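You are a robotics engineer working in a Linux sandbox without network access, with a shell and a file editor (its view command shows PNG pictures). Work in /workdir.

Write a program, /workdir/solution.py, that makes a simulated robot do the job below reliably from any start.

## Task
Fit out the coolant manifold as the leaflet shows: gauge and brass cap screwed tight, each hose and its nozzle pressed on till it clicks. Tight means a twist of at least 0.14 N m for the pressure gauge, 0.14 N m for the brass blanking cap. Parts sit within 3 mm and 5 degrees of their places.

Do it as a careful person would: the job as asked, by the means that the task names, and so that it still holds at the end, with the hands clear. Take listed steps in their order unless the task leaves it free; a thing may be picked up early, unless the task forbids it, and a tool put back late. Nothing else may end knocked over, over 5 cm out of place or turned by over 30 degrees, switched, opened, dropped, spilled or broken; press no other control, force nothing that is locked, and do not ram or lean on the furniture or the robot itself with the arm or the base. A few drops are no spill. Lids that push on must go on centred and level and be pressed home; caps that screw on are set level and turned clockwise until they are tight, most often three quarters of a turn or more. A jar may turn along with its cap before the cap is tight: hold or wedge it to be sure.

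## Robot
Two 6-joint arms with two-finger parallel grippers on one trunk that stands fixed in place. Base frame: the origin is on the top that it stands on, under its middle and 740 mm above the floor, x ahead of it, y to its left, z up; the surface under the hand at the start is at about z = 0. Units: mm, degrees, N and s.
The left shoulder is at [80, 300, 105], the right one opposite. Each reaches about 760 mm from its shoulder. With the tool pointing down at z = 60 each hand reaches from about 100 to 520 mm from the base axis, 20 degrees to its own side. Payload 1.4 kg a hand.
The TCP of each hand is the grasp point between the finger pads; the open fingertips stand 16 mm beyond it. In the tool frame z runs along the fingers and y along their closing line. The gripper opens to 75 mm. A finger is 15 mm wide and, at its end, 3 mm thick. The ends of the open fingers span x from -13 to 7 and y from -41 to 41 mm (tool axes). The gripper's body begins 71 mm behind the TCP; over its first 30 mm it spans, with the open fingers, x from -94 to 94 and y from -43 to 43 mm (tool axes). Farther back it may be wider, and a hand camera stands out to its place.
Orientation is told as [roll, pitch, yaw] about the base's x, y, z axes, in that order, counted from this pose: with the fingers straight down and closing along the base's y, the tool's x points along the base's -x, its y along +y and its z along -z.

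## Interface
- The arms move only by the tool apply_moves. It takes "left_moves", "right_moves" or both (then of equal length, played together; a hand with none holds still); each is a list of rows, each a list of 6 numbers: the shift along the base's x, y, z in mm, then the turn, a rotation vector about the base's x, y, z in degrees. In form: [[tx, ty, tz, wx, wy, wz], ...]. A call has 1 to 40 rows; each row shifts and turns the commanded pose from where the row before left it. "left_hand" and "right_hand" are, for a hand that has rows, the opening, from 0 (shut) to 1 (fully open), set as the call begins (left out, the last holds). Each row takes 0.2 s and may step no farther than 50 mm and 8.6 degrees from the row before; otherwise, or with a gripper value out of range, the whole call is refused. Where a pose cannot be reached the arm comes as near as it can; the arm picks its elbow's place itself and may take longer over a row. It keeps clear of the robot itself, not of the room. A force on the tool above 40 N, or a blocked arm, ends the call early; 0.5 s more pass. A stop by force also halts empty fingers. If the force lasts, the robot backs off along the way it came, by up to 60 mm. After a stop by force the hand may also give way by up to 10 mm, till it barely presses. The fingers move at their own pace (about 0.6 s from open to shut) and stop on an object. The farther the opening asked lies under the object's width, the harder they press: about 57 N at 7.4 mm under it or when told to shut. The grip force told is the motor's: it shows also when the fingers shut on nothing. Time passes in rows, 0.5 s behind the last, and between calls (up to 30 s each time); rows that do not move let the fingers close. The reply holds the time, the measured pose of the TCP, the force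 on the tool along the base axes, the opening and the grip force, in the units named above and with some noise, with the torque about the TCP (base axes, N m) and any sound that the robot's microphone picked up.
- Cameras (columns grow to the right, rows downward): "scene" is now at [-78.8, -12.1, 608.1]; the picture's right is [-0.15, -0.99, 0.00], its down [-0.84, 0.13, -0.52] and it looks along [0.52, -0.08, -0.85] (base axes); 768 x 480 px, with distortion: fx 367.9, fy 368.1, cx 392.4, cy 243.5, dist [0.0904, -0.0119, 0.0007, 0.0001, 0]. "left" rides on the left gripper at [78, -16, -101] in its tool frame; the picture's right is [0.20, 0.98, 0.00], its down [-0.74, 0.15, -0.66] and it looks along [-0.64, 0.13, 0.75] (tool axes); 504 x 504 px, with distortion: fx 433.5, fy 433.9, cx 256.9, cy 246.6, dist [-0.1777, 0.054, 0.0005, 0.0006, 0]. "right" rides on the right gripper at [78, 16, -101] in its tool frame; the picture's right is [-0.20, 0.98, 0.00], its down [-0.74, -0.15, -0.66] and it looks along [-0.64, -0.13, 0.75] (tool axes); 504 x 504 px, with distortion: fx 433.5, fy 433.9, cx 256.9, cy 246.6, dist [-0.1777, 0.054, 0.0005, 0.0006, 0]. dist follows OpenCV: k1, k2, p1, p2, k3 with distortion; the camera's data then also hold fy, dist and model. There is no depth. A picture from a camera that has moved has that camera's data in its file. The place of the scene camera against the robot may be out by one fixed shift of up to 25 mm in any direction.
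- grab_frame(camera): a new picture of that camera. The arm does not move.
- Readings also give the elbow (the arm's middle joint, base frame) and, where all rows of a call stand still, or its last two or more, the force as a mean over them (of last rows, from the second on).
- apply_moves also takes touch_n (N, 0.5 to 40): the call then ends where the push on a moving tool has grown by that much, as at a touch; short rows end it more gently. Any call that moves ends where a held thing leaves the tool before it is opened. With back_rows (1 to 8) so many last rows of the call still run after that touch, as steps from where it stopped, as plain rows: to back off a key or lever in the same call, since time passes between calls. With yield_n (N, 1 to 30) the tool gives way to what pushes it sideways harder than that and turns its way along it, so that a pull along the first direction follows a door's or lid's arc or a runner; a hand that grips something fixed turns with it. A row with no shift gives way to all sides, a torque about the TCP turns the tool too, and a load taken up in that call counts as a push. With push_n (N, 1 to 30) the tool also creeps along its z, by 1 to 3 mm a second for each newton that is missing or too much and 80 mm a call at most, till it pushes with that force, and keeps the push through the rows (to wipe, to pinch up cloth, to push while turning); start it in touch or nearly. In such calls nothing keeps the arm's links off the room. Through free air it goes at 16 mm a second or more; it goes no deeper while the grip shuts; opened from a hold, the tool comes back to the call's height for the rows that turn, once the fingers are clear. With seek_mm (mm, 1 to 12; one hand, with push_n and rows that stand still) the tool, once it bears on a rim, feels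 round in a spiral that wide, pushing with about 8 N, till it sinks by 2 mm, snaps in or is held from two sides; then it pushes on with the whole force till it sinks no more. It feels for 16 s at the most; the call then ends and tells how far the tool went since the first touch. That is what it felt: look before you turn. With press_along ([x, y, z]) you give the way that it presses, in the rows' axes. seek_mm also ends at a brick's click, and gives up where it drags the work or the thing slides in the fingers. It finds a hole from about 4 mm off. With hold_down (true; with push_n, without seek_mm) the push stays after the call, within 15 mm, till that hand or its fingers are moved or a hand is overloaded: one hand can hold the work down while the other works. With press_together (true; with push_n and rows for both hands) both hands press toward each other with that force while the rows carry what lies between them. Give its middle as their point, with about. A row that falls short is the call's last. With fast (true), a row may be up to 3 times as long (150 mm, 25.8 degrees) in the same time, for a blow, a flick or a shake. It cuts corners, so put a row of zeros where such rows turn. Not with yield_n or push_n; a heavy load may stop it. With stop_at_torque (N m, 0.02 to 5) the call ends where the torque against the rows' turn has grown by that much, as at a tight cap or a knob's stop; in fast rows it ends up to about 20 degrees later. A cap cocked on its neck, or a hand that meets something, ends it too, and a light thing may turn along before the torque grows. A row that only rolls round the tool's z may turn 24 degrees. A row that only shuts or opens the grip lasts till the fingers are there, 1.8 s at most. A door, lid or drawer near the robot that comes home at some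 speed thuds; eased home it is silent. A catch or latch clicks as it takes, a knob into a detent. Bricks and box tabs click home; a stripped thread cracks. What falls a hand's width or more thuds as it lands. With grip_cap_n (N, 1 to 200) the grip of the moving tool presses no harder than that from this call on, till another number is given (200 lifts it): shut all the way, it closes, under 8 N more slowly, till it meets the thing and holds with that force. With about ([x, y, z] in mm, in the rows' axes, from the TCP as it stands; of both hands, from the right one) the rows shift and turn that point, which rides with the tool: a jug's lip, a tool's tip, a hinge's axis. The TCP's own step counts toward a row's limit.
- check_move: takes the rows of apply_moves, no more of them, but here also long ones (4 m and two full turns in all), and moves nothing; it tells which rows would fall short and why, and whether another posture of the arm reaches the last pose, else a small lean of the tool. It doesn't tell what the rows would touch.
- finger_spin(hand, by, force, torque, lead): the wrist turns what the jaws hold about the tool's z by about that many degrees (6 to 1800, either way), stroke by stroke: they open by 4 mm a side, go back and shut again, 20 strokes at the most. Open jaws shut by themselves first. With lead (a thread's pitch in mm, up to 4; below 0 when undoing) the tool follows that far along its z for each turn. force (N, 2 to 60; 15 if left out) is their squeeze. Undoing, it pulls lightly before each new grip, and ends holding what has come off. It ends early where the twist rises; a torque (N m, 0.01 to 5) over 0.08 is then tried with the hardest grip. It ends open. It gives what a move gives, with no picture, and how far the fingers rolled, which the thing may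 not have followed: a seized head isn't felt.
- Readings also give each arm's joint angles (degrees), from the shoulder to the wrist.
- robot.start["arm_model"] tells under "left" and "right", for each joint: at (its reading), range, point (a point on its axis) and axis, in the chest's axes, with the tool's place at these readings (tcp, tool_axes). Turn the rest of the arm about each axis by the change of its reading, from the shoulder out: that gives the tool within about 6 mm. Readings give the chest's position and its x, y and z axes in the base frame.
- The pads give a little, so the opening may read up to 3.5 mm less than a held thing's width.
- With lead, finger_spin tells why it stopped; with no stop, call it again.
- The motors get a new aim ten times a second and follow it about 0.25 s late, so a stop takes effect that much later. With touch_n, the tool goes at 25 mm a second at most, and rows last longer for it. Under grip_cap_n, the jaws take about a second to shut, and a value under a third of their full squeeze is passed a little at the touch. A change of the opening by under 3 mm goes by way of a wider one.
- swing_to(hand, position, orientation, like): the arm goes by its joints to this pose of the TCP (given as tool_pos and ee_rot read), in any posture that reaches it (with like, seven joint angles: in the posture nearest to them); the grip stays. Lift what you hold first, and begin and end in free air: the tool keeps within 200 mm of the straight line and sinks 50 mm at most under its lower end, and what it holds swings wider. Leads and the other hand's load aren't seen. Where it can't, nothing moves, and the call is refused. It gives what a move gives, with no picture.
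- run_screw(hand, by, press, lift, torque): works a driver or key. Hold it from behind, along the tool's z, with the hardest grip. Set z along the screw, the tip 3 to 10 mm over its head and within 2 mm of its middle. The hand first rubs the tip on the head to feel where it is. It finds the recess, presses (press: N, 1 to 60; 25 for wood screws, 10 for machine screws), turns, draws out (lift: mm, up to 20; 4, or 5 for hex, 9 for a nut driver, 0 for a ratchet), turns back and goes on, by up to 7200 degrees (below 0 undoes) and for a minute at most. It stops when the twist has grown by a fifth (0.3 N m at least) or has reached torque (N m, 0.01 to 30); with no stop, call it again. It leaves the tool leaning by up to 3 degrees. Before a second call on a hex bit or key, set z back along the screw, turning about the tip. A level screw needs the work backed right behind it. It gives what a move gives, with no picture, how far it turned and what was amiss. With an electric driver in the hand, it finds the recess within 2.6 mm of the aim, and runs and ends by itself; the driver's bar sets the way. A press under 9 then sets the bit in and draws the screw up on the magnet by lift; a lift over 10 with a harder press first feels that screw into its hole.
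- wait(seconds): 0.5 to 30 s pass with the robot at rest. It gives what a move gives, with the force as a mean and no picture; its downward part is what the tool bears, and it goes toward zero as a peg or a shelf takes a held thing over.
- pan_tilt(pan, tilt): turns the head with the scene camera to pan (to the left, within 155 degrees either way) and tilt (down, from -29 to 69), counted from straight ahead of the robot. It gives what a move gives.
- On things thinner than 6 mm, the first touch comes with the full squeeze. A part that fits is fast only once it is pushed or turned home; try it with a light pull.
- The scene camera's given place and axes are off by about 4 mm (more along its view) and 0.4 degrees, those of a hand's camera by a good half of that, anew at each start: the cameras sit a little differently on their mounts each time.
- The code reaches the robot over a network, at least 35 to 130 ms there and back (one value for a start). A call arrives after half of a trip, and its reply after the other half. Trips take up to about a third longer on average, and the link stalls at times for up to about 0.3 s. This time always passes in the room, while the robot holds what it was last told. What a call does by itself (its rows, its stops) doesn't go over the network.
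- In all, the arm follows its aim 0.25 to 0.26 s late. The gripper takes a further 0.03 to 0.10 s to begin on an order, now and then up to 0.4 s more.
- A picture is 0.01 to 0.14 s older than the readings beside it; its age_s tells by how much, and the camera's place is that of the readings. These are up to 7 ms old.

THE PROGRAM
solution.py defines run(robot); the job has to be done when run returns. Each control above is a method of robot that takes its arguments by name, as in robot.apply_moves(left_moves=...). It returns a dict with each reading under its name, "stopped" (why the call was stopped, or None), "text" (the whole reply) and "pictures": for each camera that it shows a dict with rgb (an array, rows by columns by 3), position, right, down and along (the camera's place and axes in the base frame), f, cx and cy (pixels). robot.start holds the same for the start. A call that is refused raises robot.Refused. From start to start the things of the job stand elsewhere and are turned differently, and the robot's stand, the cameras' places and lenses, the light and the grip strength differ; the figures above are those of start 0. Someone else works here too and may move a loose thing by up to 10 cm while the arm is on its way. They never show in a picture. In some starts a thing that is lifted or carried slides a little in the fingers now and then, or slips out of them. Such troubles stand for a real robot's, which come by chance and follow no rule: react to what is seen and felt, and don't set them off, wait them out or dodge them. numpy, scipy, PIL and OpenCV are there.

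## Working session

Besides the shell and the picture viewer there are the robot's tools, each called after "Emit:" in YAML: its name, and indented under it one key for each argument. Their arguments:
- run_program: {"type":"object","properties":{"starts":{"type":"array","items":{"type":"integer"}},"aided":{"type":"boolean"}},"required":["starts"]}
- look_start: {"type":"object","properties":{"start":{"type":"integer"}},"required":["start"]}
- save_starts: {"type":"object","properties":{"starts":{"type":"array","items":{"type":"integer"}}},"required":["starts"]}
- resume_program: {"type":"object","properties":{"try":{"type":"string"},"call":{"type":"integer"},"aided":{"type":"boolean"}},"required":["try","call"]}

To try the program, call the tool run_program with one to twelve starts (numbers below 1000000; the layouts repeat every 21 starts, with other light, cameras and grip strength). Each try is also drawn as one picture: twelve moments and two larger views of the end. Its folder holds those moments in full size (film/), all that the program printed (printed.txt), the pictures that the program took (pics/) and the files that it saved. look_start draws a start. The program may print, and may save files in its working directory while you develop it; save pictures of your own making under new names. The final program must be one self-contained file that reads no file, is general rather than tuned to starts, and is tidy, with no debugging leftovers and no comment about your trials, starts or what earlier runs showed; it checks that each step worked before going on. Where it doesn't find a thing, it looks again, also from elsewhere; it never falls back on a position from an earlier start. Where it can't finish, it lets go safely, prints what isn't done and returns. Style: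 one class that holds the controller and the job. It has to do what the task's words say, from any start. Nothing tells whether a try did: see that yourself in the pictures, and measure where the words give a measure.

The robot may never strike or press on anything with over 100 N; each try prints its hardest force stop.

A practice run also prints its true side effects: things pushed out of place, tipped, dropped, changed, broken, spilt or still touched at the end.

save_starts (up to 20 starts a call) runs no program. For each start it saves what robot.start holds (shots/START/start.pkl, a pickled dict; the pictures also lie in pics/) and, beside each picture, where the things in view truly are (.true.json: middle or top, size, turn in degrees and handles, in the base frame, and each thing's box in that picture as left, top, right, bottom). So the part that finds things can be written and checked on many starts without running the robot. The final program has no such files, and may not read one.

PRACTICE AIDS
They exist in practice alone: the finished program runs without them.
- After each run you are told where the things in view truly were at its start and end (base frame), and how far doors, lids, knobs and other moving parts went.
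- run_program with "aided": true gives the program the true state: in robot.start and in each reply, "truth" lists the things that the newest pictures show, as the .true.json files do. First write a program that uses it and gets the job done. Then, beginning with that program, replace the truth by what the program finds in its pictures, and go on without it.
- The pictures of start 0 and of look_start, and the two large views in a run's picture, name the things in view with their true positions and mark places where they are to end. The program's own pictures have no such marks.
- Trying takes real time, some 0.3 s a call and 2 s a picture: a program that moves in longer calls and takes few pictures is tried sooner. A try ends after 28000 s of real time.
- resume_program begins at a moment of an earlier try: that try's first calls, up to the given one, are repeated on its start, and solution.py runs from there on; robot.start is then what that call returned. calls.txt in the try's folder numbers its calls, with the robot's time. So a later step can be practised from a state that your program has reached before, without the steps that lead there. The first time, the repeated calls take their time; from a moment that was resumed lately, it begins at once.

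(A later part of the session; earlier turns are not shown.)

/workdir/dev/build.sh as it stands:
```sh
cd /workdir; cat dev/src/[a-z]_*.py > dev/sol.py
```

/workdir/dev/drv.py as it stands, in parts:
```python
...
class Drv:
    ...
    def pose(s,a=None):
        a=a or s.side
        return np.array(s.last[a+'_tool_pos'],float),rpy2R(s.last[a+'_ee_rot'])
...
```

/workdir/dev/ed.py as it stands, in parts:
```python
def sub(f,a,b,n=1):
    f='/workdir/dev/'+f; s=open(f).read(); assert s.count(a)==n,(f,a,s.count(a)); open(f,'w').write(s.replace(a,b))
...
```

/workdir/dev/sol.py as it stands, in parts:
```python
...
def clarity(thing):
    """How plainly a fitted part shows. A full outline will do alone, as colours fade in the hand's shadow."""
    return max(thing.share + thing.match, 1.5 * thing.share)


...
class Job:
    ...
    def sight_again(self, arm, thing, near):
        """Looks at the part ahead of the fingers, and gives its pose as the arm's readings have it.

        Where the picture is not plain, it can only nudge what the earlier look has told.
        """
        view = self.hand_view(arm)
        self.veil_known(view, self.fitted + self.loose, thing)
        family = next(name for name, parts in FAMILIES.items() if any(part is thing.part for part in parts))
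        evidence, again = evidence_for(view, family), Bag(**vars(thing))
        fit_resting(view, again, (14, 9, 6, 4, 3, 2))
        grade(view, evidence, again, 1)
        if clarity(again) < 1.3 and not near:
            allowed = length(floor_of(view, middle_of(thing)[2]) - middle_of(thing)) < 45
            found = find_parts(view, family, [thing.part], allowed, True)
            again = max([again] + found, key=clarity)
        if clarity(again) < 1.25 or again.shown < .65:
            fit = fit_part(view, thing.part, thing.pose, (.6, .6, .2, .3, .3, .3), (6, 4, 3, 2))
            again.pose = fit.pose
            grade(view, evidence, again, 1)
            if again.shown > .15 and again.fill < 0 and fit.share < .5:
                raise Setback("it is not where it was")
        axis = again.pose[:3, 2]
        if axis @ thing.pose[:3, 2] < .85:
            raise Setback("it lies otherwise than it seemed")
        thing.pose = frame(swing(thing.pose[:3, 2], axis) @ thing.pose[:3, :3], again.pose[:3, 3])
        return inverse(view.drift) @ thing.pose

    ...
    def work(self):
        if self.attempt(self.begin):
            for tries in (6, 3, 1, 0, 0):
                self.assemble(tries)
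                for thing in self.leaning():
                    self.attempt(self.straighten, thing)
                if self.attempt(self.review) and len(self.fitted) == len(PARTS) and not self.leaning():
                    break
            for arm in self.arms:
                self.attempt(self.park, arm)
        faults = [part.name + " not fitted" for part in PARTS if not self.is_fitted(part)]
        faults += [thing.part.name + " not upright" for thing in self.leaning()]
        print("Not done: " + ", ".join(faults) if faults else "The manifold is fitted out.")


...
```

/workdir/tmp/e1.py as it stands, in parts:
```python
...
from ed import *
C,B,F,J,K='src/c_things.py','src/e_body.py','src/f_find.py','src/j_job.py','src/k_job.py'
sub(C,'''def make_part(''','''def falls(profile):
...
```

View /workdir/tmp/m.png

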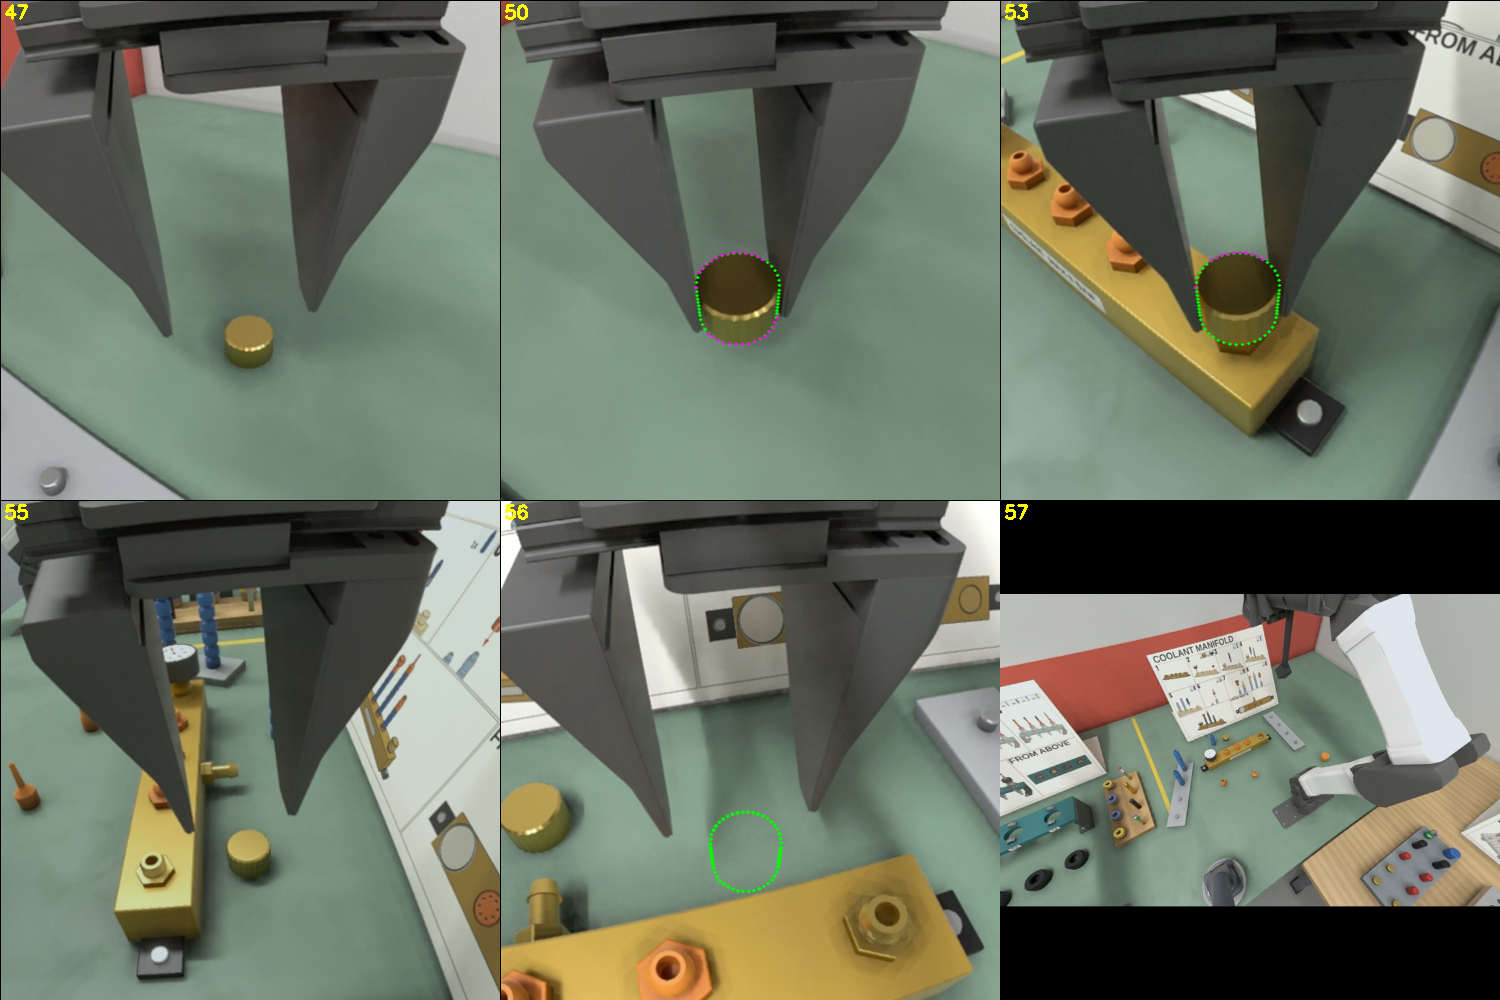

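```bash
cd /workdir/dev; grep -n "not where" -B7 ../runs/038_start82/log.txt | grep -v "loose\|spot" | sed 's/ M \[[^]]*\]//' | cut -c1-175; echo; grep -n "met something" -B22 -A40 ../runs/038_start81/log.txt | grep -v "loose\|spot" | sed 's/ M \[[^]]*\]//' | cut -c1-165
```

```text
394-   again [ 0.2 -0.4  0.1 -0.  -0.1 -0. ] [-31.3 -76.8   8.4]
395-  290 r 3 {'touch_n': 9} t 572.1 p [-82.6 -71.8  33.2] F [-0.9  0.1  1.6] o 34.8 0.2 
396-  291 r 1  t 573.0 p [-84.7 -73.5  29. ] F [0.4 0.2 0.9] o 34.8 0.0 
397-  292 r 1  t 573.9 p [-85.2 -73.8  28.7] F [ 1.1  0.4 -0.7] o 34.8 0.1 
398-  293 r 1  t 574.7 p [-83.4 -73.9  30.5] F [-0.4 -0.7 -0.8] o 34.8 0.0 
399-294 view 50 right - 
400-   grades share 0.27 match 0.27 shown 0.24 fill -0.24 | share 0.27 match 0.37 shown 0.27 fill -0.25 |
401:SETBACK Setback('it is not where it was')
--
454-335 view 62 right placed [-0.  -0.1 -0.3  0.1  0.1  0.1]
455-   grades share 0.57 match 0.66 shown 0.45 fill 0.34 | share 0.57 match 0.65 shown 0.57 fill 0.32 |
456-   again [ 0.3 -0.5  0.1 -0.  -0.1  0.1] [-30.9 -76.4   8.1]
457-  336 r 3 {'touch_n': 9} t 662.0 p [-83.6 -73.5  32.1] F [-0.1 -0.8  0.9] o 34.8 0.1 
458-  337 r 1  t 662.9 p [-84.2 -73.2  30.5] F [ 0.1 -1.   0.8] o 34.8 0.1 
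459-338 view 63 right - 
460-   grades share 0.20 match 0.35 shown 0.26 fill -0.28 | share 0.20 match 0.34 shown 0.28 fill -0.33 |
461:SETBACK Setback('it is not where it was')

202-187 check right hand would fall short: row 36, 37 (row 36: the arm would meet the robot's body; short by 4.0 mm and 0.0 degrees; no clear posture reaches the las
203-188 check right hand would fall short: row 37 (row 37: the arm would meet the robot's body; short by 16.0 mm and 0.0 degrees; no clear posture reaches the last p
204-189 check right hand would fall short: row 36, 37 (row 36: the arm would meet the robot's body; short by 5.0 mm and 0.0 degrees; no clear posture reaches the las
205-190 check right hand would fall short: row 36, 37, 38 (row 36: the arm would meet the robot's body; short by 8.0 mm and 2.0 degrees; no clear posture reaches the
206-191 check right hand would fall short: row 36, 37, 38 (row 36: the arm would meet the robot's body; short by 6.0 mm and 2.0 degrees; no clear posture reaches the
207-192 check right hand would fall short: row 36, 37, 38 (row 36: the arm would meet the robot's body; short by 7.0 mm and 1.0 degrees; no clear posture reaches the
208-193 check right hand would fall short: row 36, 37, 38 (row 36: the arm would meet the robot's body; short by 8.0 mm and 1.0 degrees; no clear posture reaches the
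209-194 check right hand would fall short: row 36, 37, 38 (row 36: the arm would meet the robot's body; short by 6.0 mm and 2.0 degrees; no clear posture reaches the
210-195 check right hand would fall short: row 36, 37, 38 (row 36: the arm would meet the robot's body; short by 7.0 mm and 2.0 degrees; no clear posture reaches the
211-  197 r 20  t 311.7 p [-189.3  -68.1   44.6] F [ 0.8  1.2 -0.7] o 43.8 0.1 
212-198 view 27 right - 
213-   grades share 0.78 match 0.47 shown 1.00 fill 1.00 |
214-   again [ 4.8  2.9 -1.2  0.1  0.1  0. ] [-202.9  -52.3   -0.9]
215-STOPPED stopped in row 3 (right hand): the force on the tool changed by as much as was asked; the commanded pose now lies on the row's line, as far along as the 
216-  199 r 3 {'touch_n': 9} t 313.6 p [-194.3  -57.9   31.7] F [ 1.1 -1.6  0.2] o 43.8 0.0 ['stopped in row 3 (right hand): the force on the tool changed by as muc'
217-  200 r 1  t 314.4 p [-193.3  -58.    32. ] F [-0.8 -0.4  0.5] o 43.8 0.0 
218-  201 r 1  t 315.2 p [-193.3  -58.    32. ] F [0.9 0.  1.5] o 43.8 0.0 
219-202 view 28 right - 
220-   grades share 0.82 match 0.53 shown 1.00 fill 0.99 |
221-   again [ 0.1 -0.2  0.  -0.1  0.2  0. ] [-202.7  -52.5   -0.9]
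222-STOPPED stopped in row 3 (right hand): the force on the tool changed by as much as was asked; the commanded pose now lies on the row's line, as far along as the 
223-  203 r 3 {'touch_n': 9} t 316.6 p [-195.9  -57.8   33.3] F [ 0.1  0.1 -0.1] o 43.8 0.0 ['stopped in row 3 (right hand): the force on the tool changed by as muc'
224:SETBACK Setback('the fingers met something')
225-STATE st203.pkl call 203
226-  204 r 1 {'right_hand': 0.58} t 317.4 p [-195.9  -57.8   33.3] F [-0.6  0.3  0.8] o 43.8 0.0 
227-  205 r 8  t 319.6 p [-175.4  -67.7   62.8] F [-0.2 -0.3  0.4] o 43.8 0.1 
228-==== LOCATE brass blanking cap
229-STATE st205.pkl call 205
230-  207 r 19  t 324.3 p [  2.7 -81.1 438.4] F [ 0.2 -0.7 -1.3] o 43.8 0.1 
231-208 scene 29
232-   found bras(-203,-52|0.8) show(-50,-295|0.8) wide(-141,-150|0.7) need(-93,93|0.7) long(-572,-300|0.7) shor(-67,-72|0.8) long(21,173|0.8) medi(-29,193|0.8)
234-  210 l 23  t 331.1 p [-225.7   28.8  110.1] F [0.7 0.  0.4] o 49.6 0.0 
235-211 view 30 left placed [ 0.7  0.4 -0.3  0.3  0.1  0.3]
236-   found BRAS(-203,-52|1.9) wide(-140,-154|1.8)
238-DIRECT BRAS(-203,-52|1.9) 0 cost 100.0  0.6s
243-REMOVAL BRAS(-203,-52|1.9) right 2 lean -16 h 11 to [-179.5 -275.7    0. ] cost 24 detour 100 5.2s
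244-  213 l 23  t 342.6 p [ -2.3 517.8 438.5] F [-0.8 -0.4  0. ] o 49.6 0.0 
245-  214 r 1 {'right_hand': 0.58} t 343.4 p [  2.9 -81.1 439.3] F [-0.3 -1.5  0.9] o 43.8 0.0 
246-215 check right hand would fall short: row 36, 37 (row 36: the arm would meet the robot's body; short by 11.0 mm and 1.0 degrees; no clear posture reaches the la
247-216 check right hand would fall short: row 36, 37 (row 36: the arm would meet the robot's body; short by 12.0 mm and 0.0 degrees; no clear posture reaches the la
248-217 check right hand would fall short: row 36, 37 (row 36: the arm would meet the robot's body; short by 12.0 mm and 1.0 degrees; no clear posture reaches the la
249-218 check right hand would fall short: row 36, 37 (row 36: the arm would meet the robot's body; short by 12.0 mm and 1.0 degrees; no clear posture reaches the la
250-219 check right hand would fall short: row 36, 37 (row 36: the arm would meet the robot's body; short by 11.0 mm and 1.0 degrees; no clear posture reaches the la
251-220 check right hand would fall short: row 36, 37 (row 36: the arm would meet the robot's body; short by 14.0 mm and 1.0 degrees; no clear posture reaches the la
252-221 check right hand would fall short: row 35, 36, 37 (row 35: the arm would meet the robot's body; short by 4.0 mm and 1.0 degrees; no clear posture reaches the
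253-222 check right hand would fall short: row 35, 36, 37 (row 35: the arm would meet the robot's body; short by 4.0 mm and 1.0 degrees; no clear posture reaches the
254-223 check right hand would fall short: row 35, 36, 37 (row 35: the arm would meet the robot's body; short by 4.0 mm and 1.0 degrees; no clear posture reaches the
255-224 check right hand would fall short: row 35, 36, 37 (row 35: the arm would meet the robot's body; short by 4.0 mm and 1.0 degrees; no clear posture reaches the
256-225 check right hand would fall short: row 35, 36, 37 (row 35: the arm would meet the robot's body; short by 4.0 mm and 2.0 degrees; no clear posture reaches the
257-226 check right hand would fall short: row 36, 37 (row 36: the arm would meet the robot's body; short by 12.0 mm and 2.0 degrees; no clear posture reaches the la
258-SETBACK Setback('no free way')
259-STATE st226.pkl call 226
260-==== LOCATE brass blanking cap
261-STATE st226.pkl call 226
262-227 scene 31
263-   found bras(-203,-52|0.8) show(-50,-295|0.8) wide(-141,-150|0.7) need(-93,93|0.7) long(-572,-300|0.7) shor(-67,-72|0.8) long(21,173|0.8) medi(-29,193|0.8)
```

```bash
cd /workdir/dev; python3 vw.py 038_start82 49 50 63 038_start81 27 28 29 -full; cat src/j_job.py
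```

```text
# ---------------------------------------------------------------- the job

PARKED = np.array([0., -30, -5, 45, 0, 0])
DRAWN_IN = np.array([0., -25, 5, 84, 0, 0])
STILL, DOWN = np.zeros((40, 6)), [0, 0, -1]
TURNS = np.arange(0., 360, 10)
BARRED = 100.
SHUT = 1.5  # fingers no wider apart than this hold nothing
LEANS = np.vstack([0 * Z, *(angle * circle(angle // 2 + 2) for angle in range(8, 41, 8))])
SLIPS = np.array([[x, 0, z, 0, tilt, 0.] for x, z, tilt in
                  ((0, 0, 0), (0, 6, 0), (0, -5, 0), (5, 3, 0), (-5, 0, 0), (0, 0, 10), (0, 0, -10))])
TIGHT = .42  # N m: the 0.14 that is asked for, with room for the friction in the reading


class Setback(Exception):
    """A step did not work out; the part is looked for and tried again."""


def tool_rotation(heading, tilt, spin=0.):
    """Fingers tilted from straight down towards a heading, the camera on the low side unless spun."""
    heading, tilt, spin = (np.asarray(angle, float)[..., None] for angle in (heading, tilt, spin))
    return turn(heading * Z) @ turn(-tilt * Y) @ turn(spin * Z) @ TOOL_DOWN


def opening_for(part):
    return 2 * part.radius + 18


def seeking(attempt):
    """After two misses, the tool feels round for the seat, ever wider."""
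    return {"seek_mm": 3 * attempt - 1} if attempt > 1 else {}


def seated(part):
    return Bag(part=part, pose=frame(position=part.seat), stands=True, sure=True)


def standing(part, place):
    return Bag(part=part, pose=frame(position=place), stands=True, sure=True, looks=[], score=1.5, match=.75, sight=-Z)


def resting_pose(part, rotation, spot):
    """The part turned like this, touching the bench, with its middle over a spot."""
    axis = rotation[..., 2]
    foot = part.foot[angle_between(axis, Z).round().astype(int)]
    return frame(rotation, spot - axis * [1, 1, 0] * part.height / 2 + foot[..., None] * Z)


def lying(part, pose):
    return Bag(**{**vars(standing(part, Z)), "pose": pose, "stands": False})


def best_first(options, cost):
    """The options that are not barred, the cheapest first."""
    return options[np.argsort(cost)[:(cost < BARRED).sum()]]


def lifted(tool):
    return shifted(tool @ frame(position=-25 * Z), 15 * Z)


def raised(tool):
    return shifted(tool, 35 * Z)


def standoff(part, grip):
    """How far back from a grip the fingertips are well clear of the part."""
    return 32 + np.clip(part.height - grip[..., 2, 3], 0, 35) * abs(grip[..., 2, 2])


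def way_in(part, pose, grip, away):
    """The tool's poses on its way to a grip on a part, and then away with the part."""
    tool, back = pose @ grip, standoff(part, grip)[..., None] * Z
    return np.stack([tool @ frame(position=-share * back) for share in (1, .6, .25, 0)] + [away(tool)], -3)


class Job:
    def __init__(self, robot):
        self.robot, self.reading = robot, robot.start
        self.random = np.random.default_rng(0)
        self.arms = [make_arm(robot.start, side) for side in ("left", "right")]
        self.main = None
        self.scene_stand = None
        self.covered, self.strewn, self.bare, self.paper, self.seen = np.zeros((5, *MAP_CELLS.shape[:2]), bool)
        self.clutter, self.slant = {}, None
        self.loose, self.fitted = [], []
        self.failed_grips, self.failed_searches = [], []
        self.head = np.array(robot.start["head pan, tilt"], float)
        self.troubles = Setback, robot.Refused, ValueError, IndexError, cv2.error

    # ------------------------------------------------------------ readings

    def joints(self, arm):
        return backward(arm, inverse(arm.root) @ read_pose(self.reading, arm.side))

    def tool(self, arm):
        return true_tool(arm, self.joints(arm), arm.calibration)

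    def opening(self, arm):
        return self.reading[arm.side + "_opening"]

    def force(self, arm):
        return arm.stand[:3, :3] @ self.reading[arm.side + "_contact_force"]

    def is_fitted(self, part):
        return any(thing.part.name == part.name for thing in self.fitted)

    def other(self, arm):
        return self.arms[arm is self.arms[0]]

    # ------------------------------------------------------------ room

    def hand(self, arm):
        """The hand and what it holds, in the tool's frame."""
        balls = hand_balls(arm, self.opening(arm))
        return np.vstack([balls, moved(arm.held.pose, part_balls(arm.held.part))]) if arm.held else balls

    def links(self, arm):
        return moved(placed_root(arm), link_balls(arm, self.joints(arm)))

    def body(self, arm):
        return np.vstack([self.links(arm), moved(self.tool(arm), self.hand(arm))])

    def trunk(self, arm):
        return moved(placed_root(arm) @ inverse(arm.root), TRUNK)

    def things_gaps(self, low, high):
        """The gaps to clutter that may be harmless, to the bench, and to each other thing.

        The balls that are only among the high ones are not checked against low things.
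        """
        doubtful = [prism_gap(on_map(self.clutter[height], low), low, height) for height in (LOW, FOREIGN)]
        gaps = [np.minimum(*doubtful), (high[..., 2] - high[..., 3]).min(-1)]
        feet = high[..., :2] - (high[..., 2].clip(0, 240) * on_map(self.slant, high))[..., None] * [1, 0]
        gaps += [prism_gap(on_map(self.clutter[height], feet), high, height) for height in (BULKY, TALL)]
        gaps += [np.min([block_gap(low, *block) for block in MANIFOLD_BLOCKS], 0)]
        return gaps + [part_gap(high, thing) for thing in self.loose + self.fitted]

    def gaps(self, arm, joints, hand):
        """For each posture: the gaps to all things, and to the robot itself."""
        links = link_balls(arm, joints).astype(np.float32)
        own = own_gap(moved(forward(arm, joints)[0], hand).astype(np.float32), links)
        hand = moved(true_tool(arm, joints, arm.calibration), hand).astype(np.float32)
        both = np.concatenate([hand, moved(placed_root(arm), links[..., 5:, :]).astype(np.float32)], -2)
        others = np.vstack([self.trunk(arm), self.links(self.other(arm))]).astype(np.float32)
        return np.stack(self.things_gaps(hand, both) + [own + 8, ball_gap(both[..., ::2, :], others) - 5], -1)

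    # ------------------------------------------------------------ moving

    def act(self, arm, rows, opening=None, **options):
        """Plays rows, in calls of at most 40, till they end or one is stopped."""
        if opening is not None:
            options[arm.side + "_hand"] = float(np.clip(opening / 75, 0, 1))
        for first in range(0, len(rows), 40):
            options[arm.side + "_moves"] = np.round(rows[first:first + 40], 3).tolist()
            self.reading = self.robot.apply_moves(**options)
            if self.reading["stopped"]:
                break
        return self.reading["stopped"]

    def rows_along(self, arm, path, pace=35., count=None):
        """Even rows from where the arm is through a path of joint angles."""
        path = np.vstack([self.joints(arm), path])
        fine = np.linspace(path[:-1], path[1:], 12, axis=1).reshape(-1, 6)
        poses = forward(arm, fine)[0]
        steps = step_between(poses[:-1], poses[1:])
        done = np.r_[0, np.cumsum(np.maximum(length(steps[:, :3]), 5 * length(steps[:, 3:])))]
        marks = np.linspace(0, done[-1], (count or int(done[-1] / pace) + 1) + 1)
        poses = forward(arm, np.stack([np.interp(marks, done, column) for column in fine.T], -1))[0]
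        return step_between(poses[:-1], poses[1:])

    def is_allowed(self, arm, path):
        rows = self.rows_along(arm, path, count=40)
        return "short" not in self.robot.check_move(**{arm.side + "_moves": rows.tolist()})["text"]

    def ranked_paths(self, arm, vias, goal):
        """Joint paths by pairs of postures and their costs, the cheapest first: short, clear, and low with a part in hand."""
        start, hand = self.joints(arm), self.hand(arm)
        least = np.minimum(self.gaps(arm, np.array([start, goal]), hand).min(0) - 2, 15)
        vias = vias[(joint_room(arm, vias) > 3).all(1) & (link_ends(arm, vias)[..., 3].real > 60).all(1)]
        corners = np.concatenate([np.tile(start, (len(vias), 1, 1)), vias, np.tile(goal, (len(vias), 1, 1))], 1)
        paths = np.linspace(corners[:, :-1], corners[:, 1:], 12, axis=2).reshape(len(corners), 36, 6)
        gaps = self.gaps(arm, paths, hand)
        dread = 20 * (ramp(gaps, 50, 0) ** 3).sum(-1) + bool(arm.held) * true_tool(arm, paths, arm.calibration)[..., 2, 3] / 30
        clash = np.maximum(least - gaps, 0)[..., 1:].max(1).sum(1)
        cost = (abs(np.diff(paths, axis=1)).max(-1) * (1 + dread[:, 1:])).sum(1) + 1e4 * (clash > 0) + 100 * clash
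        return corners[np.argsort(cost), 1:], np.sort(cost)

    def route(self, arm, goal, onward):
        """The best of some raised joint paths that keeps well clear of everything; or None."""
        start = self.joints(arm)
        for spread in (.6, 1.3):
            lift = self.random.normal([0, -18, -12, 0, 0, 0], [7, 12, 14, 14, 6, 6], (40, 2, 6)) * spread
            lift[::2, 1] = lift[::2, 0]
            lift[:8] *= np.linspace(0, .5, 8)[:, None, None]
            vias = start + (goal - start) * np.sort(self.random.uniform(0, 1, (40, 2, 1)), 1) + lift
            paths, cost = self.ranked_paths(arm, vias, goal)
            for scatter in (4, 3, 2) if arm.held and len(paths) else ():
                vias = np.tile(paths[:8, :2], (5, 1, 1))
                vias[8:] += self.random.normal(0, scatter, vias[8:].shape)
                paths, cost = self.ranked_paths(arm, vias, goal)
            for path in paths[cost < 1e4][:3]:
                if self.is_allowed(arm, np.vstack([path, onward])):
                    return path
        return None

    def travel(self, arm, goals):
        """Goes to the first of these postures that can be reached, and tells which that was.

        A goal may list further postures, which the arm must then be able to go on to.
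        """
        for index, goal in enumerate(goals[:12]):
            goal = np.atleast_2d(goal)
            path = self.route(arm, goal[0], goal[1:])
            if path is not None:
                if self.act(arm, np.vstack([self.rows_along(arm, path, 20 if arm.held else 35), STILL[:2]])):
                    raise Setback("the move was stopped: " + self.reading["stopped"])
                return index
        raise Setback("no free way")

    def glide(self, arm, pose, pace=20., still=0, **options):
        """Moves the tool straight to a pose."""
        start = self.tool(arm)
        path = joints_for(arm, nudged(start, step_between(start, pose) * np.linspace(.2, 1, 5)[:, None]))
        if joint_room(arm, path).min() < -20:
            raise Setback("out of reach")
        return self.act(arm, np.vstack([self.rows_along(arm, path, pace), np.zeros((still, 6))]), **options)

    def settle(self, arm, pose, within=.7):
        """The soft arm stops short of its aim, so the rest is asked for again, with less insistence each time."""
        for slack in (1, 1.2, 1.5, 2, 2.5):
            if length(step_between(self.tool(arm), pose) * [1, 1, 1, .5, .5, .5]) < within * slack:
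                return
            if self.glide(arm, pose) or length(self.force(arm)) > 15:
                break
        if length(step_between(self.tool(arm), pose)) > 5:
            raise Setback("the hand does not get to its place")

    def park(self, arm, heading=0):
        posture = PARKED + heading * np.eye(6)[0]
        if abs(self.joints(arm) - posture).max() > 10:
            self.travel(arm, [posture])

    # ------------------------------------------------------------ looking

    def veil_known(self, view, things, but=None):
        """Marks what the robot and these parts hide."""
        balls = [moved(thing.pose, part_balls(thing.part)) for thing in things if thing.sure and thing is not but]
        veil(view, np.vstack([view.robot, *balls]) + [0, 0, 0, 1])

    def turn_head(self, angles):
        if abs(angles - self.reading["head pan, tilt"]).max() > 2:
            self.reading = self.robot.pan_tilt(pan=float(angles[0]), tilt=float(angles[1]))

    def scene_view(self):
        picture = self.robot.grab_frame(camera="scene")["pictures"]["scene"]
        told = read_camera(picture)
        view = make_view(picture, told)
        first = self.scene_stand is None
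        if first:
            manifold = find_manifold(view)
            if manifold is None:
                return None
            self.scene_stand = inverse(manifold)
        view.pose = self.scene_stand @ told
        if first:
            weight = np.diag(np.array([20, 20, 15, .3, .3, 2]) ** -2.)
            view.pose = fit_edges(view, manifold_edges, inverse, view.pose, weight, (5, 3, 2, 2)).pose
            self.scene_stand = view.pose @ inverse(told)
            manifold = inverse(self.scene_stand)
            manifold = frame(turn(turn_of(manifold[:3, :3]) * Z), manifold[:3, 3] * [1, 1, 0])
            for arm in self.arms:
                arm.stand = inverse(manifold) @ arm.root
            self.main = min(self.arms, key=lambda arm: length(arm.stand[:2, 3]))
        view.robot = np.vstack([*map(self.body, self.arms), self.trunk(self.main)]) + [0, 0, 0, 12]
        return view

    def map_bench(self, view, close=False):
        """Notes what covers the bench, but for the job's parts. Close views only mend the map of low things."""
        self.veil_known(view, self.fitted)
        view.depth[manifold_mask(view, MANIFOLD_BLOCKS)] = 0
        cells = np.concatenate([MAP_CELLS, 0 * MAP_CELLS[..., :1]], -1)
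        pixels = project(view, cells)
        depth = sample(view.depth, pixels, -FAR)
        shown, covered = depth > .99 * FAR, sample(view.maps["bench"], pixels) < .3
        own = sample(cv2.dilate(view.maps["blue"] + view.maps["warm"], np.ones((5, 5))), pixels) > .3
        if close:
            shown &= length(cells - view.pose[:3, 3] - 190 * view.pose[:3, 2]) < 170
        else:
            self.bare |= shown & ~covered
            self.covered = np.where(shown, covered & ~(self.bare & own), self.covered) & (abs(MAP_CELLS) > [45, 145]).any(-1)
            self.paper |= shown & (sample(view.maps["white"], pixels) > .4)
            self.seen |= depth >= 0
            self.clutter = bulk_maps(self.covered, ~self.seen)
            self.slant = slant_map(self.clutter[BULKY], self.paper)
        self.strewn = np.where(shown, covered & ~own, self.strewn)
        self.clutter[LOW] = distance_map(cv2.medianBlur(self.strewn.astype(np.uint8), 3) > 0)

    def parts_in(self, view, close):
        """The loose parts that a picture shows clear of the manifold and the clutter."""
        self.veil_known(view, self.fitted)
        floor = floor_of(view, 15)
        room = np.min([on_map(self.clutter[height], floor) for height in (BULKY, TALL)], 0)
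        allowed = (room > -8) & (length(floor - view.pose[:3, 3]) < (420 if close else 1100))
        found = []
        for family, parts in FAMILIES.items():
            upright = any(thing.sure and thing.part is GAUGE for thing in self.loose + found)
            parts = [part for part in parts if not self.is_fitted(part) and not (upright and part is FALLEN_GAUGE)]
            if parts:
                new = find_parts(view, family, parts, allowed, close, self.loose)
                found += [thing for thing in new if all(apart(thing, old) > 30 for old in found if old.stands)]
        return found

    def hand_view(self, arm):
        """A picture from the hand, placed by the manifold where enough of that shows."""
        picture = self.robot.grab_frame(camera=arm.side)["pictures"][arm.side]
        joints = backward(arm, inverse(arm.root) @ read_camera(picture) @ inverse(arm.mount))
        pose, slopes = camera_slopes(arm, joints, arm.calibration)
        view = make_view(picture, pose)
        own = self.hand(arm)
        view.robot = moved(pose @ inverse(true_mount(arm, arm.calibration)), own)
        self.veil_known(view, self.fitted + self.loose)
        doubt = slopes @ arm.doubt @ slopes.T + np.diag(PICTURE_SPREAD ** 2)
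        span = min(100, 8 * np.sqrt(doubt[:3, :3].trace() / 4 + doubt[3:, 3:].trace() * 4))
        reaches, start = ((12, 8, 5, 3, 2, 2), aim_at_manifold(view, span)) if span > 20 else ((6, 4, 3, 2, 2), None)
        fit = fit_edges(view, manifold_edges, inverse, pose, np.linalg.inv(doubt), reaches, start)
        view.placed = fit.good > (60 if arm.sights else 130) and fit.share > (.45 if arm.sights else .6)
        if view.placed:
            arm.sights.append((joints, fit.pose, loosened(2 * fit.weight, PICTURE_SPREAD)))
            calibrate(arm, 3)
            view.pose = fit.pose
        view.tool = view.pose @ inverse(true_mount(arm, arm.calibration))
        view.robot = np.vstack([moved(view.tool, own), self.links(self.other(arm))[:10]])
        view.drift = view.tool @ inverse(self.tool(arm))
        return view

    def viewpoints(self, arm, target, nearest, farthest, room=30):
        """Clear postures that show a point beside the fingers, with their lines of sight."""
        *angles, distance = self.random.uniform([-180, -30, -45, nearest], [180, 50, 45, farthest], (3000, 4)).T
        rotation = tool_rotation(*angles)
        sight = rotation @ unit(arm.mount[:3, 2] + .35 * Z) * distance[:, None]
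        joints = joints_for(arm, frame(rotation, target - sight - rotation @ arm.mount[:3, 3]))
        usable = np.flatnonzero((joint_room(arm, joints) > 5) & (sight[:, 2] < -.4 * distance))[:500]
        usable = usable[self.gaps(arm, joints[usable], self.hand(arm)).min(-1) > room]
        return joints[usable], sight[usable]

    def learn_arm(self, arm):
        """Calibrates an arm by looking at the manifold: first as a whole, then from the most telling places."""
        for attempt in range(12):
            if len(arm.sights) >= 6:
                return
            self.park(self.other(arm))
            target = np.array([0, self.random.uniform(-40, 40) * bool(arm.sights), 30])
            joints, sight = self.viewpoints(arm, target, *((190, 260, 30) if arm.sights else (320, 380, 50)))
            if not len(joints):
                continue
            cost = angle_between(sight, np.array([.65, 0, -.75])) + self.random.uniform(0, 5 * attempt + 1, len(sight))
            if arm.sights:
                slopes = camera_slopes(arm, joints, arm.calibration)[1] / PICTURE_SPREAD[:, None]
                gain = np.linalg.slogdet(np.eye(6) + slopes @ arm.doubt @ slopes.transpose(0, 2, 1))[1]
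                cost = np.maximum(cost - 20 - 10 * len(arm.sights), 0) / 3 - gain
            with suppress(Setback):
                self.travel(arm, joints[np.argsort(cost)])
                self.hand_view(arm)
        if len(arm.sights) < 3:
            raise Setback(f"the {arm.side} hand's camera does not find the manifold")

    def begin(self):
        """Lifts the arms out of the way, finds the manifold and calibrates the arm that is nearer to it."""
        for arm in self.arms:
            drawn_in = DRAWN_IN + self.joints(arm) * [1, 0, 0, 0, 0, 0]
            self.act(arm, self.rows_along(arm, [drawn_in, PARKED]), opening=50)
        for self.head in [self.head, *np.array([[pan, 55.] for pan in (-30, 30, 0, -60, 60)])]:
            self.turn_head(self.head)
            view = self.scene_view()
            if view:
                self.map_bench(view)
                self.learn_arm(self.main)
                return True
        raise Setback("the manifold is not in sight")
```

View /workdir/tmp/m.png

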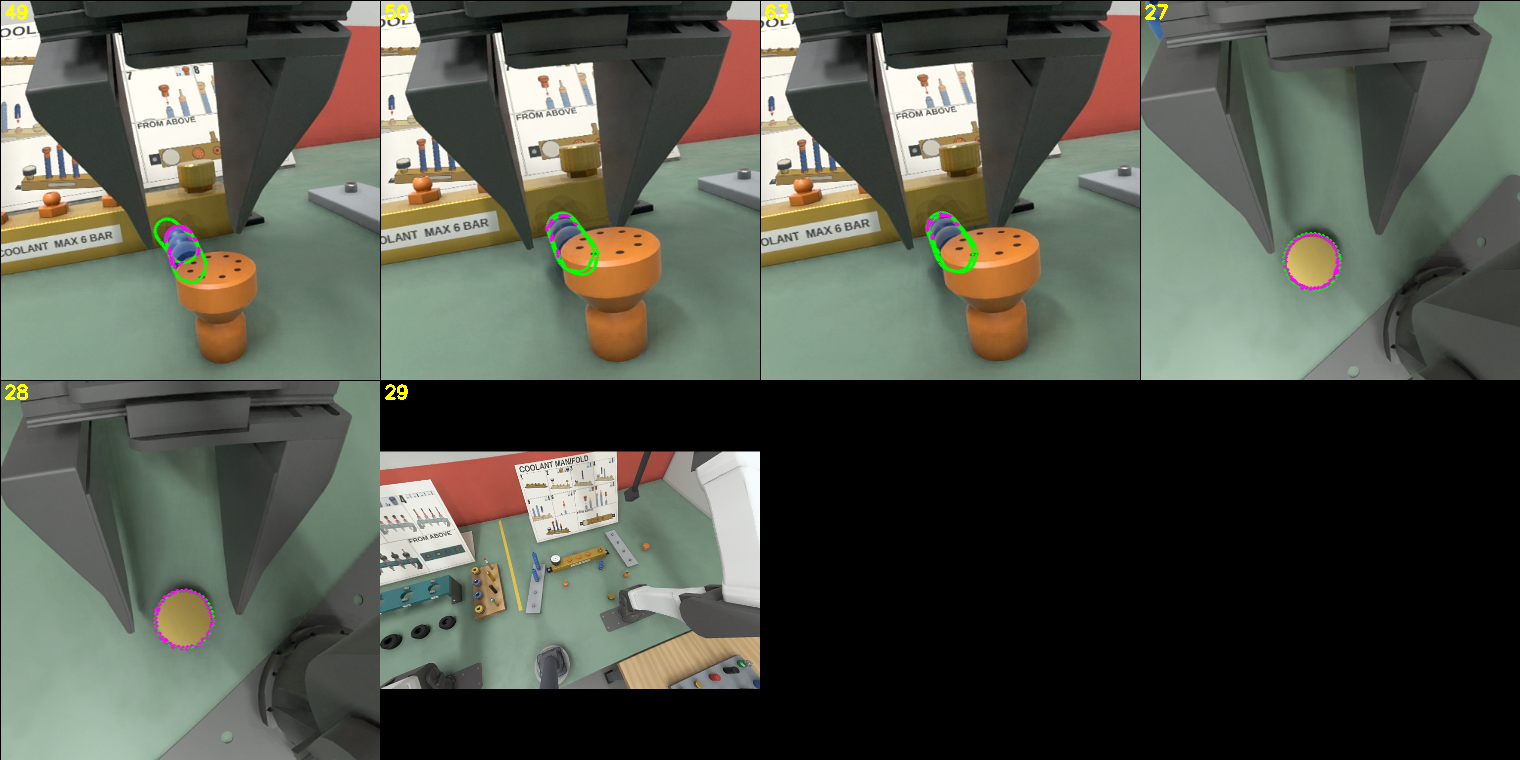

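```bash
cd /workdir/dev; cp -r src ../tmp/src_038; cp sol.py ../tmp/sol_038.py; cat ed.py; cat > /tmp/e.py <<'EOF'
import sys; sys.path.insert(0,'/workdir/dev')
from ed import *
sub('src/k_job.py','''        if clarity(again) < 1.3 and not near:
''','''        if clarity(again) < 1.3 and again.match < .8 and not near:
''')
sub('src/k_job.py','''        axis = again.pose[:3, 2]
        if axis @ thing.pose[:3, 2] < .85:
''','''        axis = again.pose[:3, 2]
        if axis @ thing.pose[:3, 2] < .85:
            thing.sure, thing.looks = False, thing.looks[-2:]
''')
sub('src/k_job.py','for tries in (6, 3, 1, 0, 0):','for tries in (12, 3, 1, 0, 0):')
EOF
python3 /tmp/e.py; sh build.sh; diff sol.py ../tmp/sol_038.py; cat dbg.py | head -150
```

```text
def sub(f,a,b,n=1):
    f='/workdir/dev/'+f; s=open(f).read(); assert s.count(a)==n,(f,a,s.count(a)); open(f,'w').write(s.replace(a,b))
def method(f,name,text):
    """replaces a method (or a top-level function) by text"""
    import re
    f='/workdir/dev/'+f; s=open(f).read(); m=re.search(r'^( *)def '+name+r'\(',s,re.M); ind=m.group(1)
    e=re.search(r'\n\n+(?= {0,%d}\S)'%len(ind),s[m.start():]); end=m.start()+e.start()+1 if e else len(s)
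    open(f,'w').write(s[:m.start()]+text.strip('\n')+'\n'+s[end:] if text else s[:m.start()]+s[end+1:])
1591c1591
<         if clarity(again) < 1.3 and again.match < .8 and not near:
---
>         if clarity(again) < 1.3 and not near:
1603d1602
<             thing.sure, thing.looks = False, thing.looks[-2:]
1923c1922
<             for tries in (12, 3, 1, 0, 0):
---
>             for tries in (6, 3, 1, 0, 0):
import pickle,sys,time,os,traceback,zlib
import sol
from sol import *
np.set_printoptions(precision=1,suppress=True,linewidth=220)
class Spy:
    def __init__(s,robot):
        s.r=robot; s.start=robot.start; s.Refused=robot.Refused; s.n=0; s.truth={}; s.job=None; s.f=open('log.txt','w'); s.note(robot.start); s.t0=time.time()
    def note(s,r):
        for t in r.get('truth',[]): s.truth[t['name']]=t
    def log(s,*a): print(*a,file=s.f,flush=True)
    def __getattr__(s,name):
        def call(**k):
            r=getattr(s.r,name)(**k); s.n+=1; s.note(r)
            if name=='apply_moves' and r['stopped'] and 'torque' not in r['stopped']: s.log('STOPPED',r['stopped'][:160])
            if name=='grab_frame': s.picture=r['pictures'][k['camera']]; s.seen=r.get('truth',[])
            elif name=='check_move':
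                if 'short' in r['text']: s.log(s.n,'check',r['text'][:200].replace('\n',' '))
            elif name=='apply_moves':
                a=s.job.arms['right_moves' in k]; side=a.side; s.job.reading=r; T=s.job.tool(a)
                extra=[l for l in r['text'].split('\n') if not l.startswith(('left_','right_','chest','time_s','head')) and 'joints allow' not in l and l]
                opts={x:(np.round(y,2).tolist()) for x,y in k.items() if 'moves' not in x}
                s.log(' ',s.n,side[0],len(k[side+'_moves']),opts or '','t',r['time_s'],'p',T[:3,3],*(('up',np.degrees((T@a.held.pose)[:2,2])) if a.held else ()),'F',s.job.force(a),'M',r[side+'_moment'],'o',r[side+'_opening'],r[side+'_gripper_force'],[e[:70] for e in extra] or '')
            return r
        return call
FIT_PART=sol.fit_part; GRADE=sol.grade
def brief(t):
    m=middle_of(t); return f"{t.part.name[:4].upper() if t.sure else t.part.name[:4]}{'' if t.stands and t.pose[2,2]>0 else '~%d'%angle_between(t.pose[:3,2],Z)}{'^' if t.stands and m[2]-t.part.height/2>7 else ''}({m[0]:.0f},{m[1]:.0f}|{t.score:.1f})"
def gr(g): return 'lean %.0f h %.0f'%(angle_between(g[:3,2],-Z)*np.sign(-g[2,0]),carry(g,[PINCH])[0,2])
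class DebugJob(Job):
    def __init__(s,robot):
        s.spy=Spy(robot); s.spy.job=s; super().__init__(s.spy); s.views=[]; s.log=s.spy.log; s.mode=None; sol.fit_part=s.spy_fit; sol.grade=s.spy_grade; s.grades=[]
    def spy_grade(s,view,ev,t,scale):
        r=GRADE(view,ev,t,scale)
        if s.mode=='again' and scale==1: s.grades.append('share %.2f match %.2f shown %.2f fill %.2f |'%(t.share,t.match,t.shown,t.fill))
        return r
    def keep(s,v,kind,**k):
        p=dict(s.spy.picture); p['rgb']=cv2.imencode('.jpg',p['rgb'],[1,98,cv2.IMWRITE_JPEG_SAMPLING_FACTOR,cv2.IMWRITE_JPEG_SAMPLING_FACTOR_444])[1]
        s.views.append(dict(p=p,pose=v.pose,robot=v.robot,kind=kind,n=s.spy.n,truth=s.spy.seen,alltruth=dict(s.spy.truth),toworld=s.toworld(s.main),view=v.__dict__.setdefault('notes',[]),**k))
    def toworld(s,arm): return shifted(arm.stand,arm.calibration[FOOT])@inverse(arm.root)
    def scene_view(s):
        v=super().scene_view()
        if v: s.keep(v,'scene'); s.log(s.spy.n,'scene',len(s.views)-1)
        return v
    def hand_view(s,arm):
        c=arm.calibration.copy(); v=super().hand_view(arm)
        q=s.joints(arm); pred=true_tool(arm,q,c)@true_mount(arm,c)
        s.log(s.spy.n,'view',len(s.views),arm.side,'placed' if v.placed else '-',step_between(pred,v.pose) if v.placed else '')
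        s.keep(v,arm.side,tool=v.tool,opening=s.opening(arm),q=q,placed=v.placed,tag=getattr(s,'tag',None)); return v
    def note(s,found):
        super().note(found); s.log('   found',' '.join(brief(t) for t in found)); s.log('   loose',' '.join(brief(t) for t in s.loose))
    def locate(s,part):
        s.log('==== LOCATE',part.name); s.state(f'st{s.spy.n}.pkl'); return super().locate(part)
    def direct(s,thing):
        t0=time.time(); r=super().direct(thing)
        s.log('DIRECT' if any(thing is t for t in s.loose) else '   spot',brief(thing),len(r[0]),'cost %.1f'%r[1],gr(r[0][0]) if len(r[0]) else '','%.1fs'%(time.time()-t0)); return r
    def removal(s,thing,limit):
        t0=time.time(); r=super().removal(thing,limit)
        s.log('REMOVAL',brief(thing),*((r.arm.side,len(r.grips),gr(r.grips[0]),'to',r.berth.spot,'cost %.0f detour %.0f'%(r.cost,r.berth.detour)) if r else ('none',)),'%.1fs'%(time.time()-t0)); return r
    def sweep(s,thing):
        t0=time.time(); r=super().sweep(thing)
        s.log('REMOVAL sweep',brief(thing),*((r.arm.side,len(r.poses),'to',middle_of(r.pushed)) if r else ('none',)),'%.1fs'%(time.time()-t0)); return r
    def grasp(s,arm,thing,grips):
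        super().grasp(arm,thing,grips); s.log('   grasped',gr(inverse(arm.held.pose)))
    def set_down(s,arm,spot):
        p=arm.held.part; super().set_down(arm,spot); s.log('SET DOWN',brief(s.loose[-1]))
    def stroke(s,*a):
        r=super().stroke(*a); s.main.held and s.log('   stroke',r); return r
    def check_hold(s,arm,view):
        before=arm.held.pose; s.mode='hand'; s.fits=[]
        try: super().check_hold(arm,view)
        finally: s.mode=None
        f,own=next(x for x in s.fits if x[0].pose is arm.held.pose); eye=carry(inverse(f.pose),[own.pose[:3,3]])[0]; b=max(s.fits[1:-1],key=lambda x:x[0].good)[0]
        view.notes.append((project(own,carry(f.pose,part_edges(arm.held.part,eye)[0][3][:,:3])),f.matches[:,3:5]))
        s.log('   hold' if f is s.fits[0][0] else '   EASED' if f is s.fits[-1][0] else '   SLID',s.fits[0][0].good,'%.2f'%s.fits[0][0].share,s.fits[-1][0].good,b.good,step_between(before,b.pose)[[0,2,4]],step_between(before,arm.held.pose)[[0,2,4]],'foot',(view.tool@arm.held.pose)[:3,3],s.truly(arm.held.part))
    def truly(s,part):
        t=s.spy.truth.get(NAMES[part.name]); return ('true',t['centre'],t['tilt'],t['yaw']) if t else ''
    def sight_again(s,arm,thing,near):
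        before=thing.pose; s.mode='again'
        s.grades=[]
        try: r=super().sight_again(arm,thing,near)
        finally: s.mode=None; s.log('   grades',*[s.grades[i] for i in sorted({0,len(s.grades)-1})])
        s.log('   again',step_between(before,thing.pose),thing.pose[:3,3]); return r
    def line_up(s,*a):
        s.mode='base'; r=super().line_up(*a); s.mode=None; return r
    def presence(s,thing,views):
        r=super().presence(thing,views); s.log('PRESENT' if not r[0]<.5 else 'GONE',thing.part.name,len(views),'%.2f'%r[0],np.degrees(r[1][:2,2]),s.truly(thing.part)); return r
    def axis_of(s,thing,views):
        s.mode='axis'; s.fits=[]; r=super().axis_of(thing,views); s.mode=None
        for f,v in s.fits:
            s.log('   axisfit',f.good,'%.2f'%f.share,f.pose[:3,3]-thing.part.seat,np.degrees(f.pose[:2,2]))
            v.notes.append((project(v,carry(f.pose,part_edges(thing.part,carry(inverse(f.pose),[v.pose[:3,3]])[0])[0][3][:,:3])),f.matches[:,3:5]))
        s.log('AXIS',thing.part.name,np.degrees(r[:2]),s.truly(thing.part)); return r
    def screw_on(s,arm):
        s.turned=0; super().screw_on(arm); s.log('TIGHT turned',round(s.turned),'foot',s.foot(arm),s.reading[arm.side+'_moment'])
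    def twist(s,arm,goal,angle,**k):
        a=s.tool(arm); r=super().twist(arm,goal,angle,**k)
        if angle>0: s.turned+=(-step_between(a,s.tool(arm))[5]+90)%360-90
        return r
    def recover(s):
        e=sys.exc_info()[1]; s.log('SETBACK',repr(e) if isinstance(e,Setback) else traceback.format_exc()); s.state(f'st{s.spy.n}.pkl'); super().recover()
    def spy_fit(s,view,part,pose,*a,**k):
        f=FIT_PART(view,part,pose,*a,**k)
        if s.mode in('hand','axis'): s.fits.append((f,view))
        elif s.mode or s.main.held:
            eye=carry(inverse(f.pose),[view.pose[:3,3]])[0]
            view.notes.append((project(view,carry(f.pose,part_edges(part,eye)[0][3][:,:3])),f.matches[:,3:5]))
            if s.mode!='again': s.log('   fit',s.mode,part.name[:5],f.good,'%.2f'%f.share,step_between(pose,f.pose))
        return f
    def save(s):
        pickle.dump(s.views,open('views.pkl','wb')); s.log('real time',round(time.time()-s.spy.t0),'cpu',round(time.process_time()),'MB',__import__('resource').getrusage(0).ru_maxrss//1024)
    def state(s,name):
        d={k:v for k,v in s.__dict__.items() if k not in('spy','robot','views','log','reading','troubles','fits','begin')}
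        pickle.dump(d,open(name,'wb')); s.log('STATE',name,'call',s.spy.n)
    def restore(s,name):
        s.__dict__.update(pickle.load(open(name,'rb')))
        s.__dict__.pop('begin',None); isinstance(s.__dict__.get('leaning'),list) and s.__dict__.pop('leaning')
        for t in s.loose: t.__dict__.setdefault('sight',-Z)
        for t in s.loose+s.fitted+[a.held for a in s.arms if a.held]: t.part=FALLEN_GAUGE if t.part.name==GAUGE.name and t.pose[2,2]<.9 and any(t is x for x in s.loose) else next(p for p in PARTS if p.name==t.part.name)
def load(run):
    import glob
    V=pickle.load(open((glob.glob(f'/workdir/runs/{run}/views.pkl')+glob.glob(f'/workdir/runs/{run}*/views.pkl'))[0],'rb'))
    return V
def view_of(d):
    p=dict(d['p']); p['rgb']=cv2.imdecode(p['rgb'],1); v=make_view(p,d['pose']); v.robot=d['robot']; return v
def image(v,flip=False):
    im=(np.clip(v.rgb/220,0,1)**.8*255).astype(np.uint8)[...,::-1].copy(); return im[::-1,::-1].copy() if flip else im
NAMES={p.name:n for p,n in zip(PARTS,["pressure gauge","brass blanking cap","long coolant hose","medium coolant hose","short coolant hose","needle nozzle","shower nozzle","wide nozzle"])}

DATA=[f'020_start{i}' for i in range(1,11)]+[f'021_start{i}' for i in range(11,21) if i!=14]
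def crop(v,point,half,size,flip=False):
    c=project(v,np.array([point],float))[0]; h=half*v.lens[0,0]/length(v.pose[:3,3]-point); k=size/2/h*(-1 if flip else 1)
    A=np.array([[k,0,size/2-k*c[0]],[0,k,size/2-k*c[1]]]); return cv2.warpAffine(image(v),A,(size,size),flags=cv2.INTER_CUBIC),A

def debug_run(robot,state=None,then=None):
    j=DebugJob(robot)
    try:
        if state: j.restore(state); j.begin=lambda:True
        (then or DebugJob.work)(j)
    except Exception: j.log(traceback.format_exc()); print(traceback.format_exc()[-600:])
    j.save()

def offline(run,state):
    """A job as it stood at a state of a run, both arms parked, on a kinematic stand-in."""
    from fake import Fake
    k=int(run.split('start')[1])%21; j=DebugJob(Fake(k)); j.log=j.spy.log=lambda *a:print(*a)
    for a in j.arms:
        T=a.root@forward(a,PARKED)[0]; j.spy.r.r[a.side+'_tool_pos']=T[:3,3]; j.spy.r.r[a.side+'_ee_rot']=Rotation.from_matrix(T[:3,:3]@TOOL_DOWN).as_euler('xyz',degrees=True)
    j.reading=j.spy.r.r; j.restore(f'/workdir/runs/{run}/{state}.pkl'); j.state=lambda n:None
    if j.slant is None:
        from det import job_for
```

```bash
cd /workdir; cat dev/wrapper.py; cmp dev/wrapper.py solution.py
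```

```text
import sys; sys.path.insert(0,'/workdir/dev')
from dbg import *
def run(robot): debug_run(robot)
```

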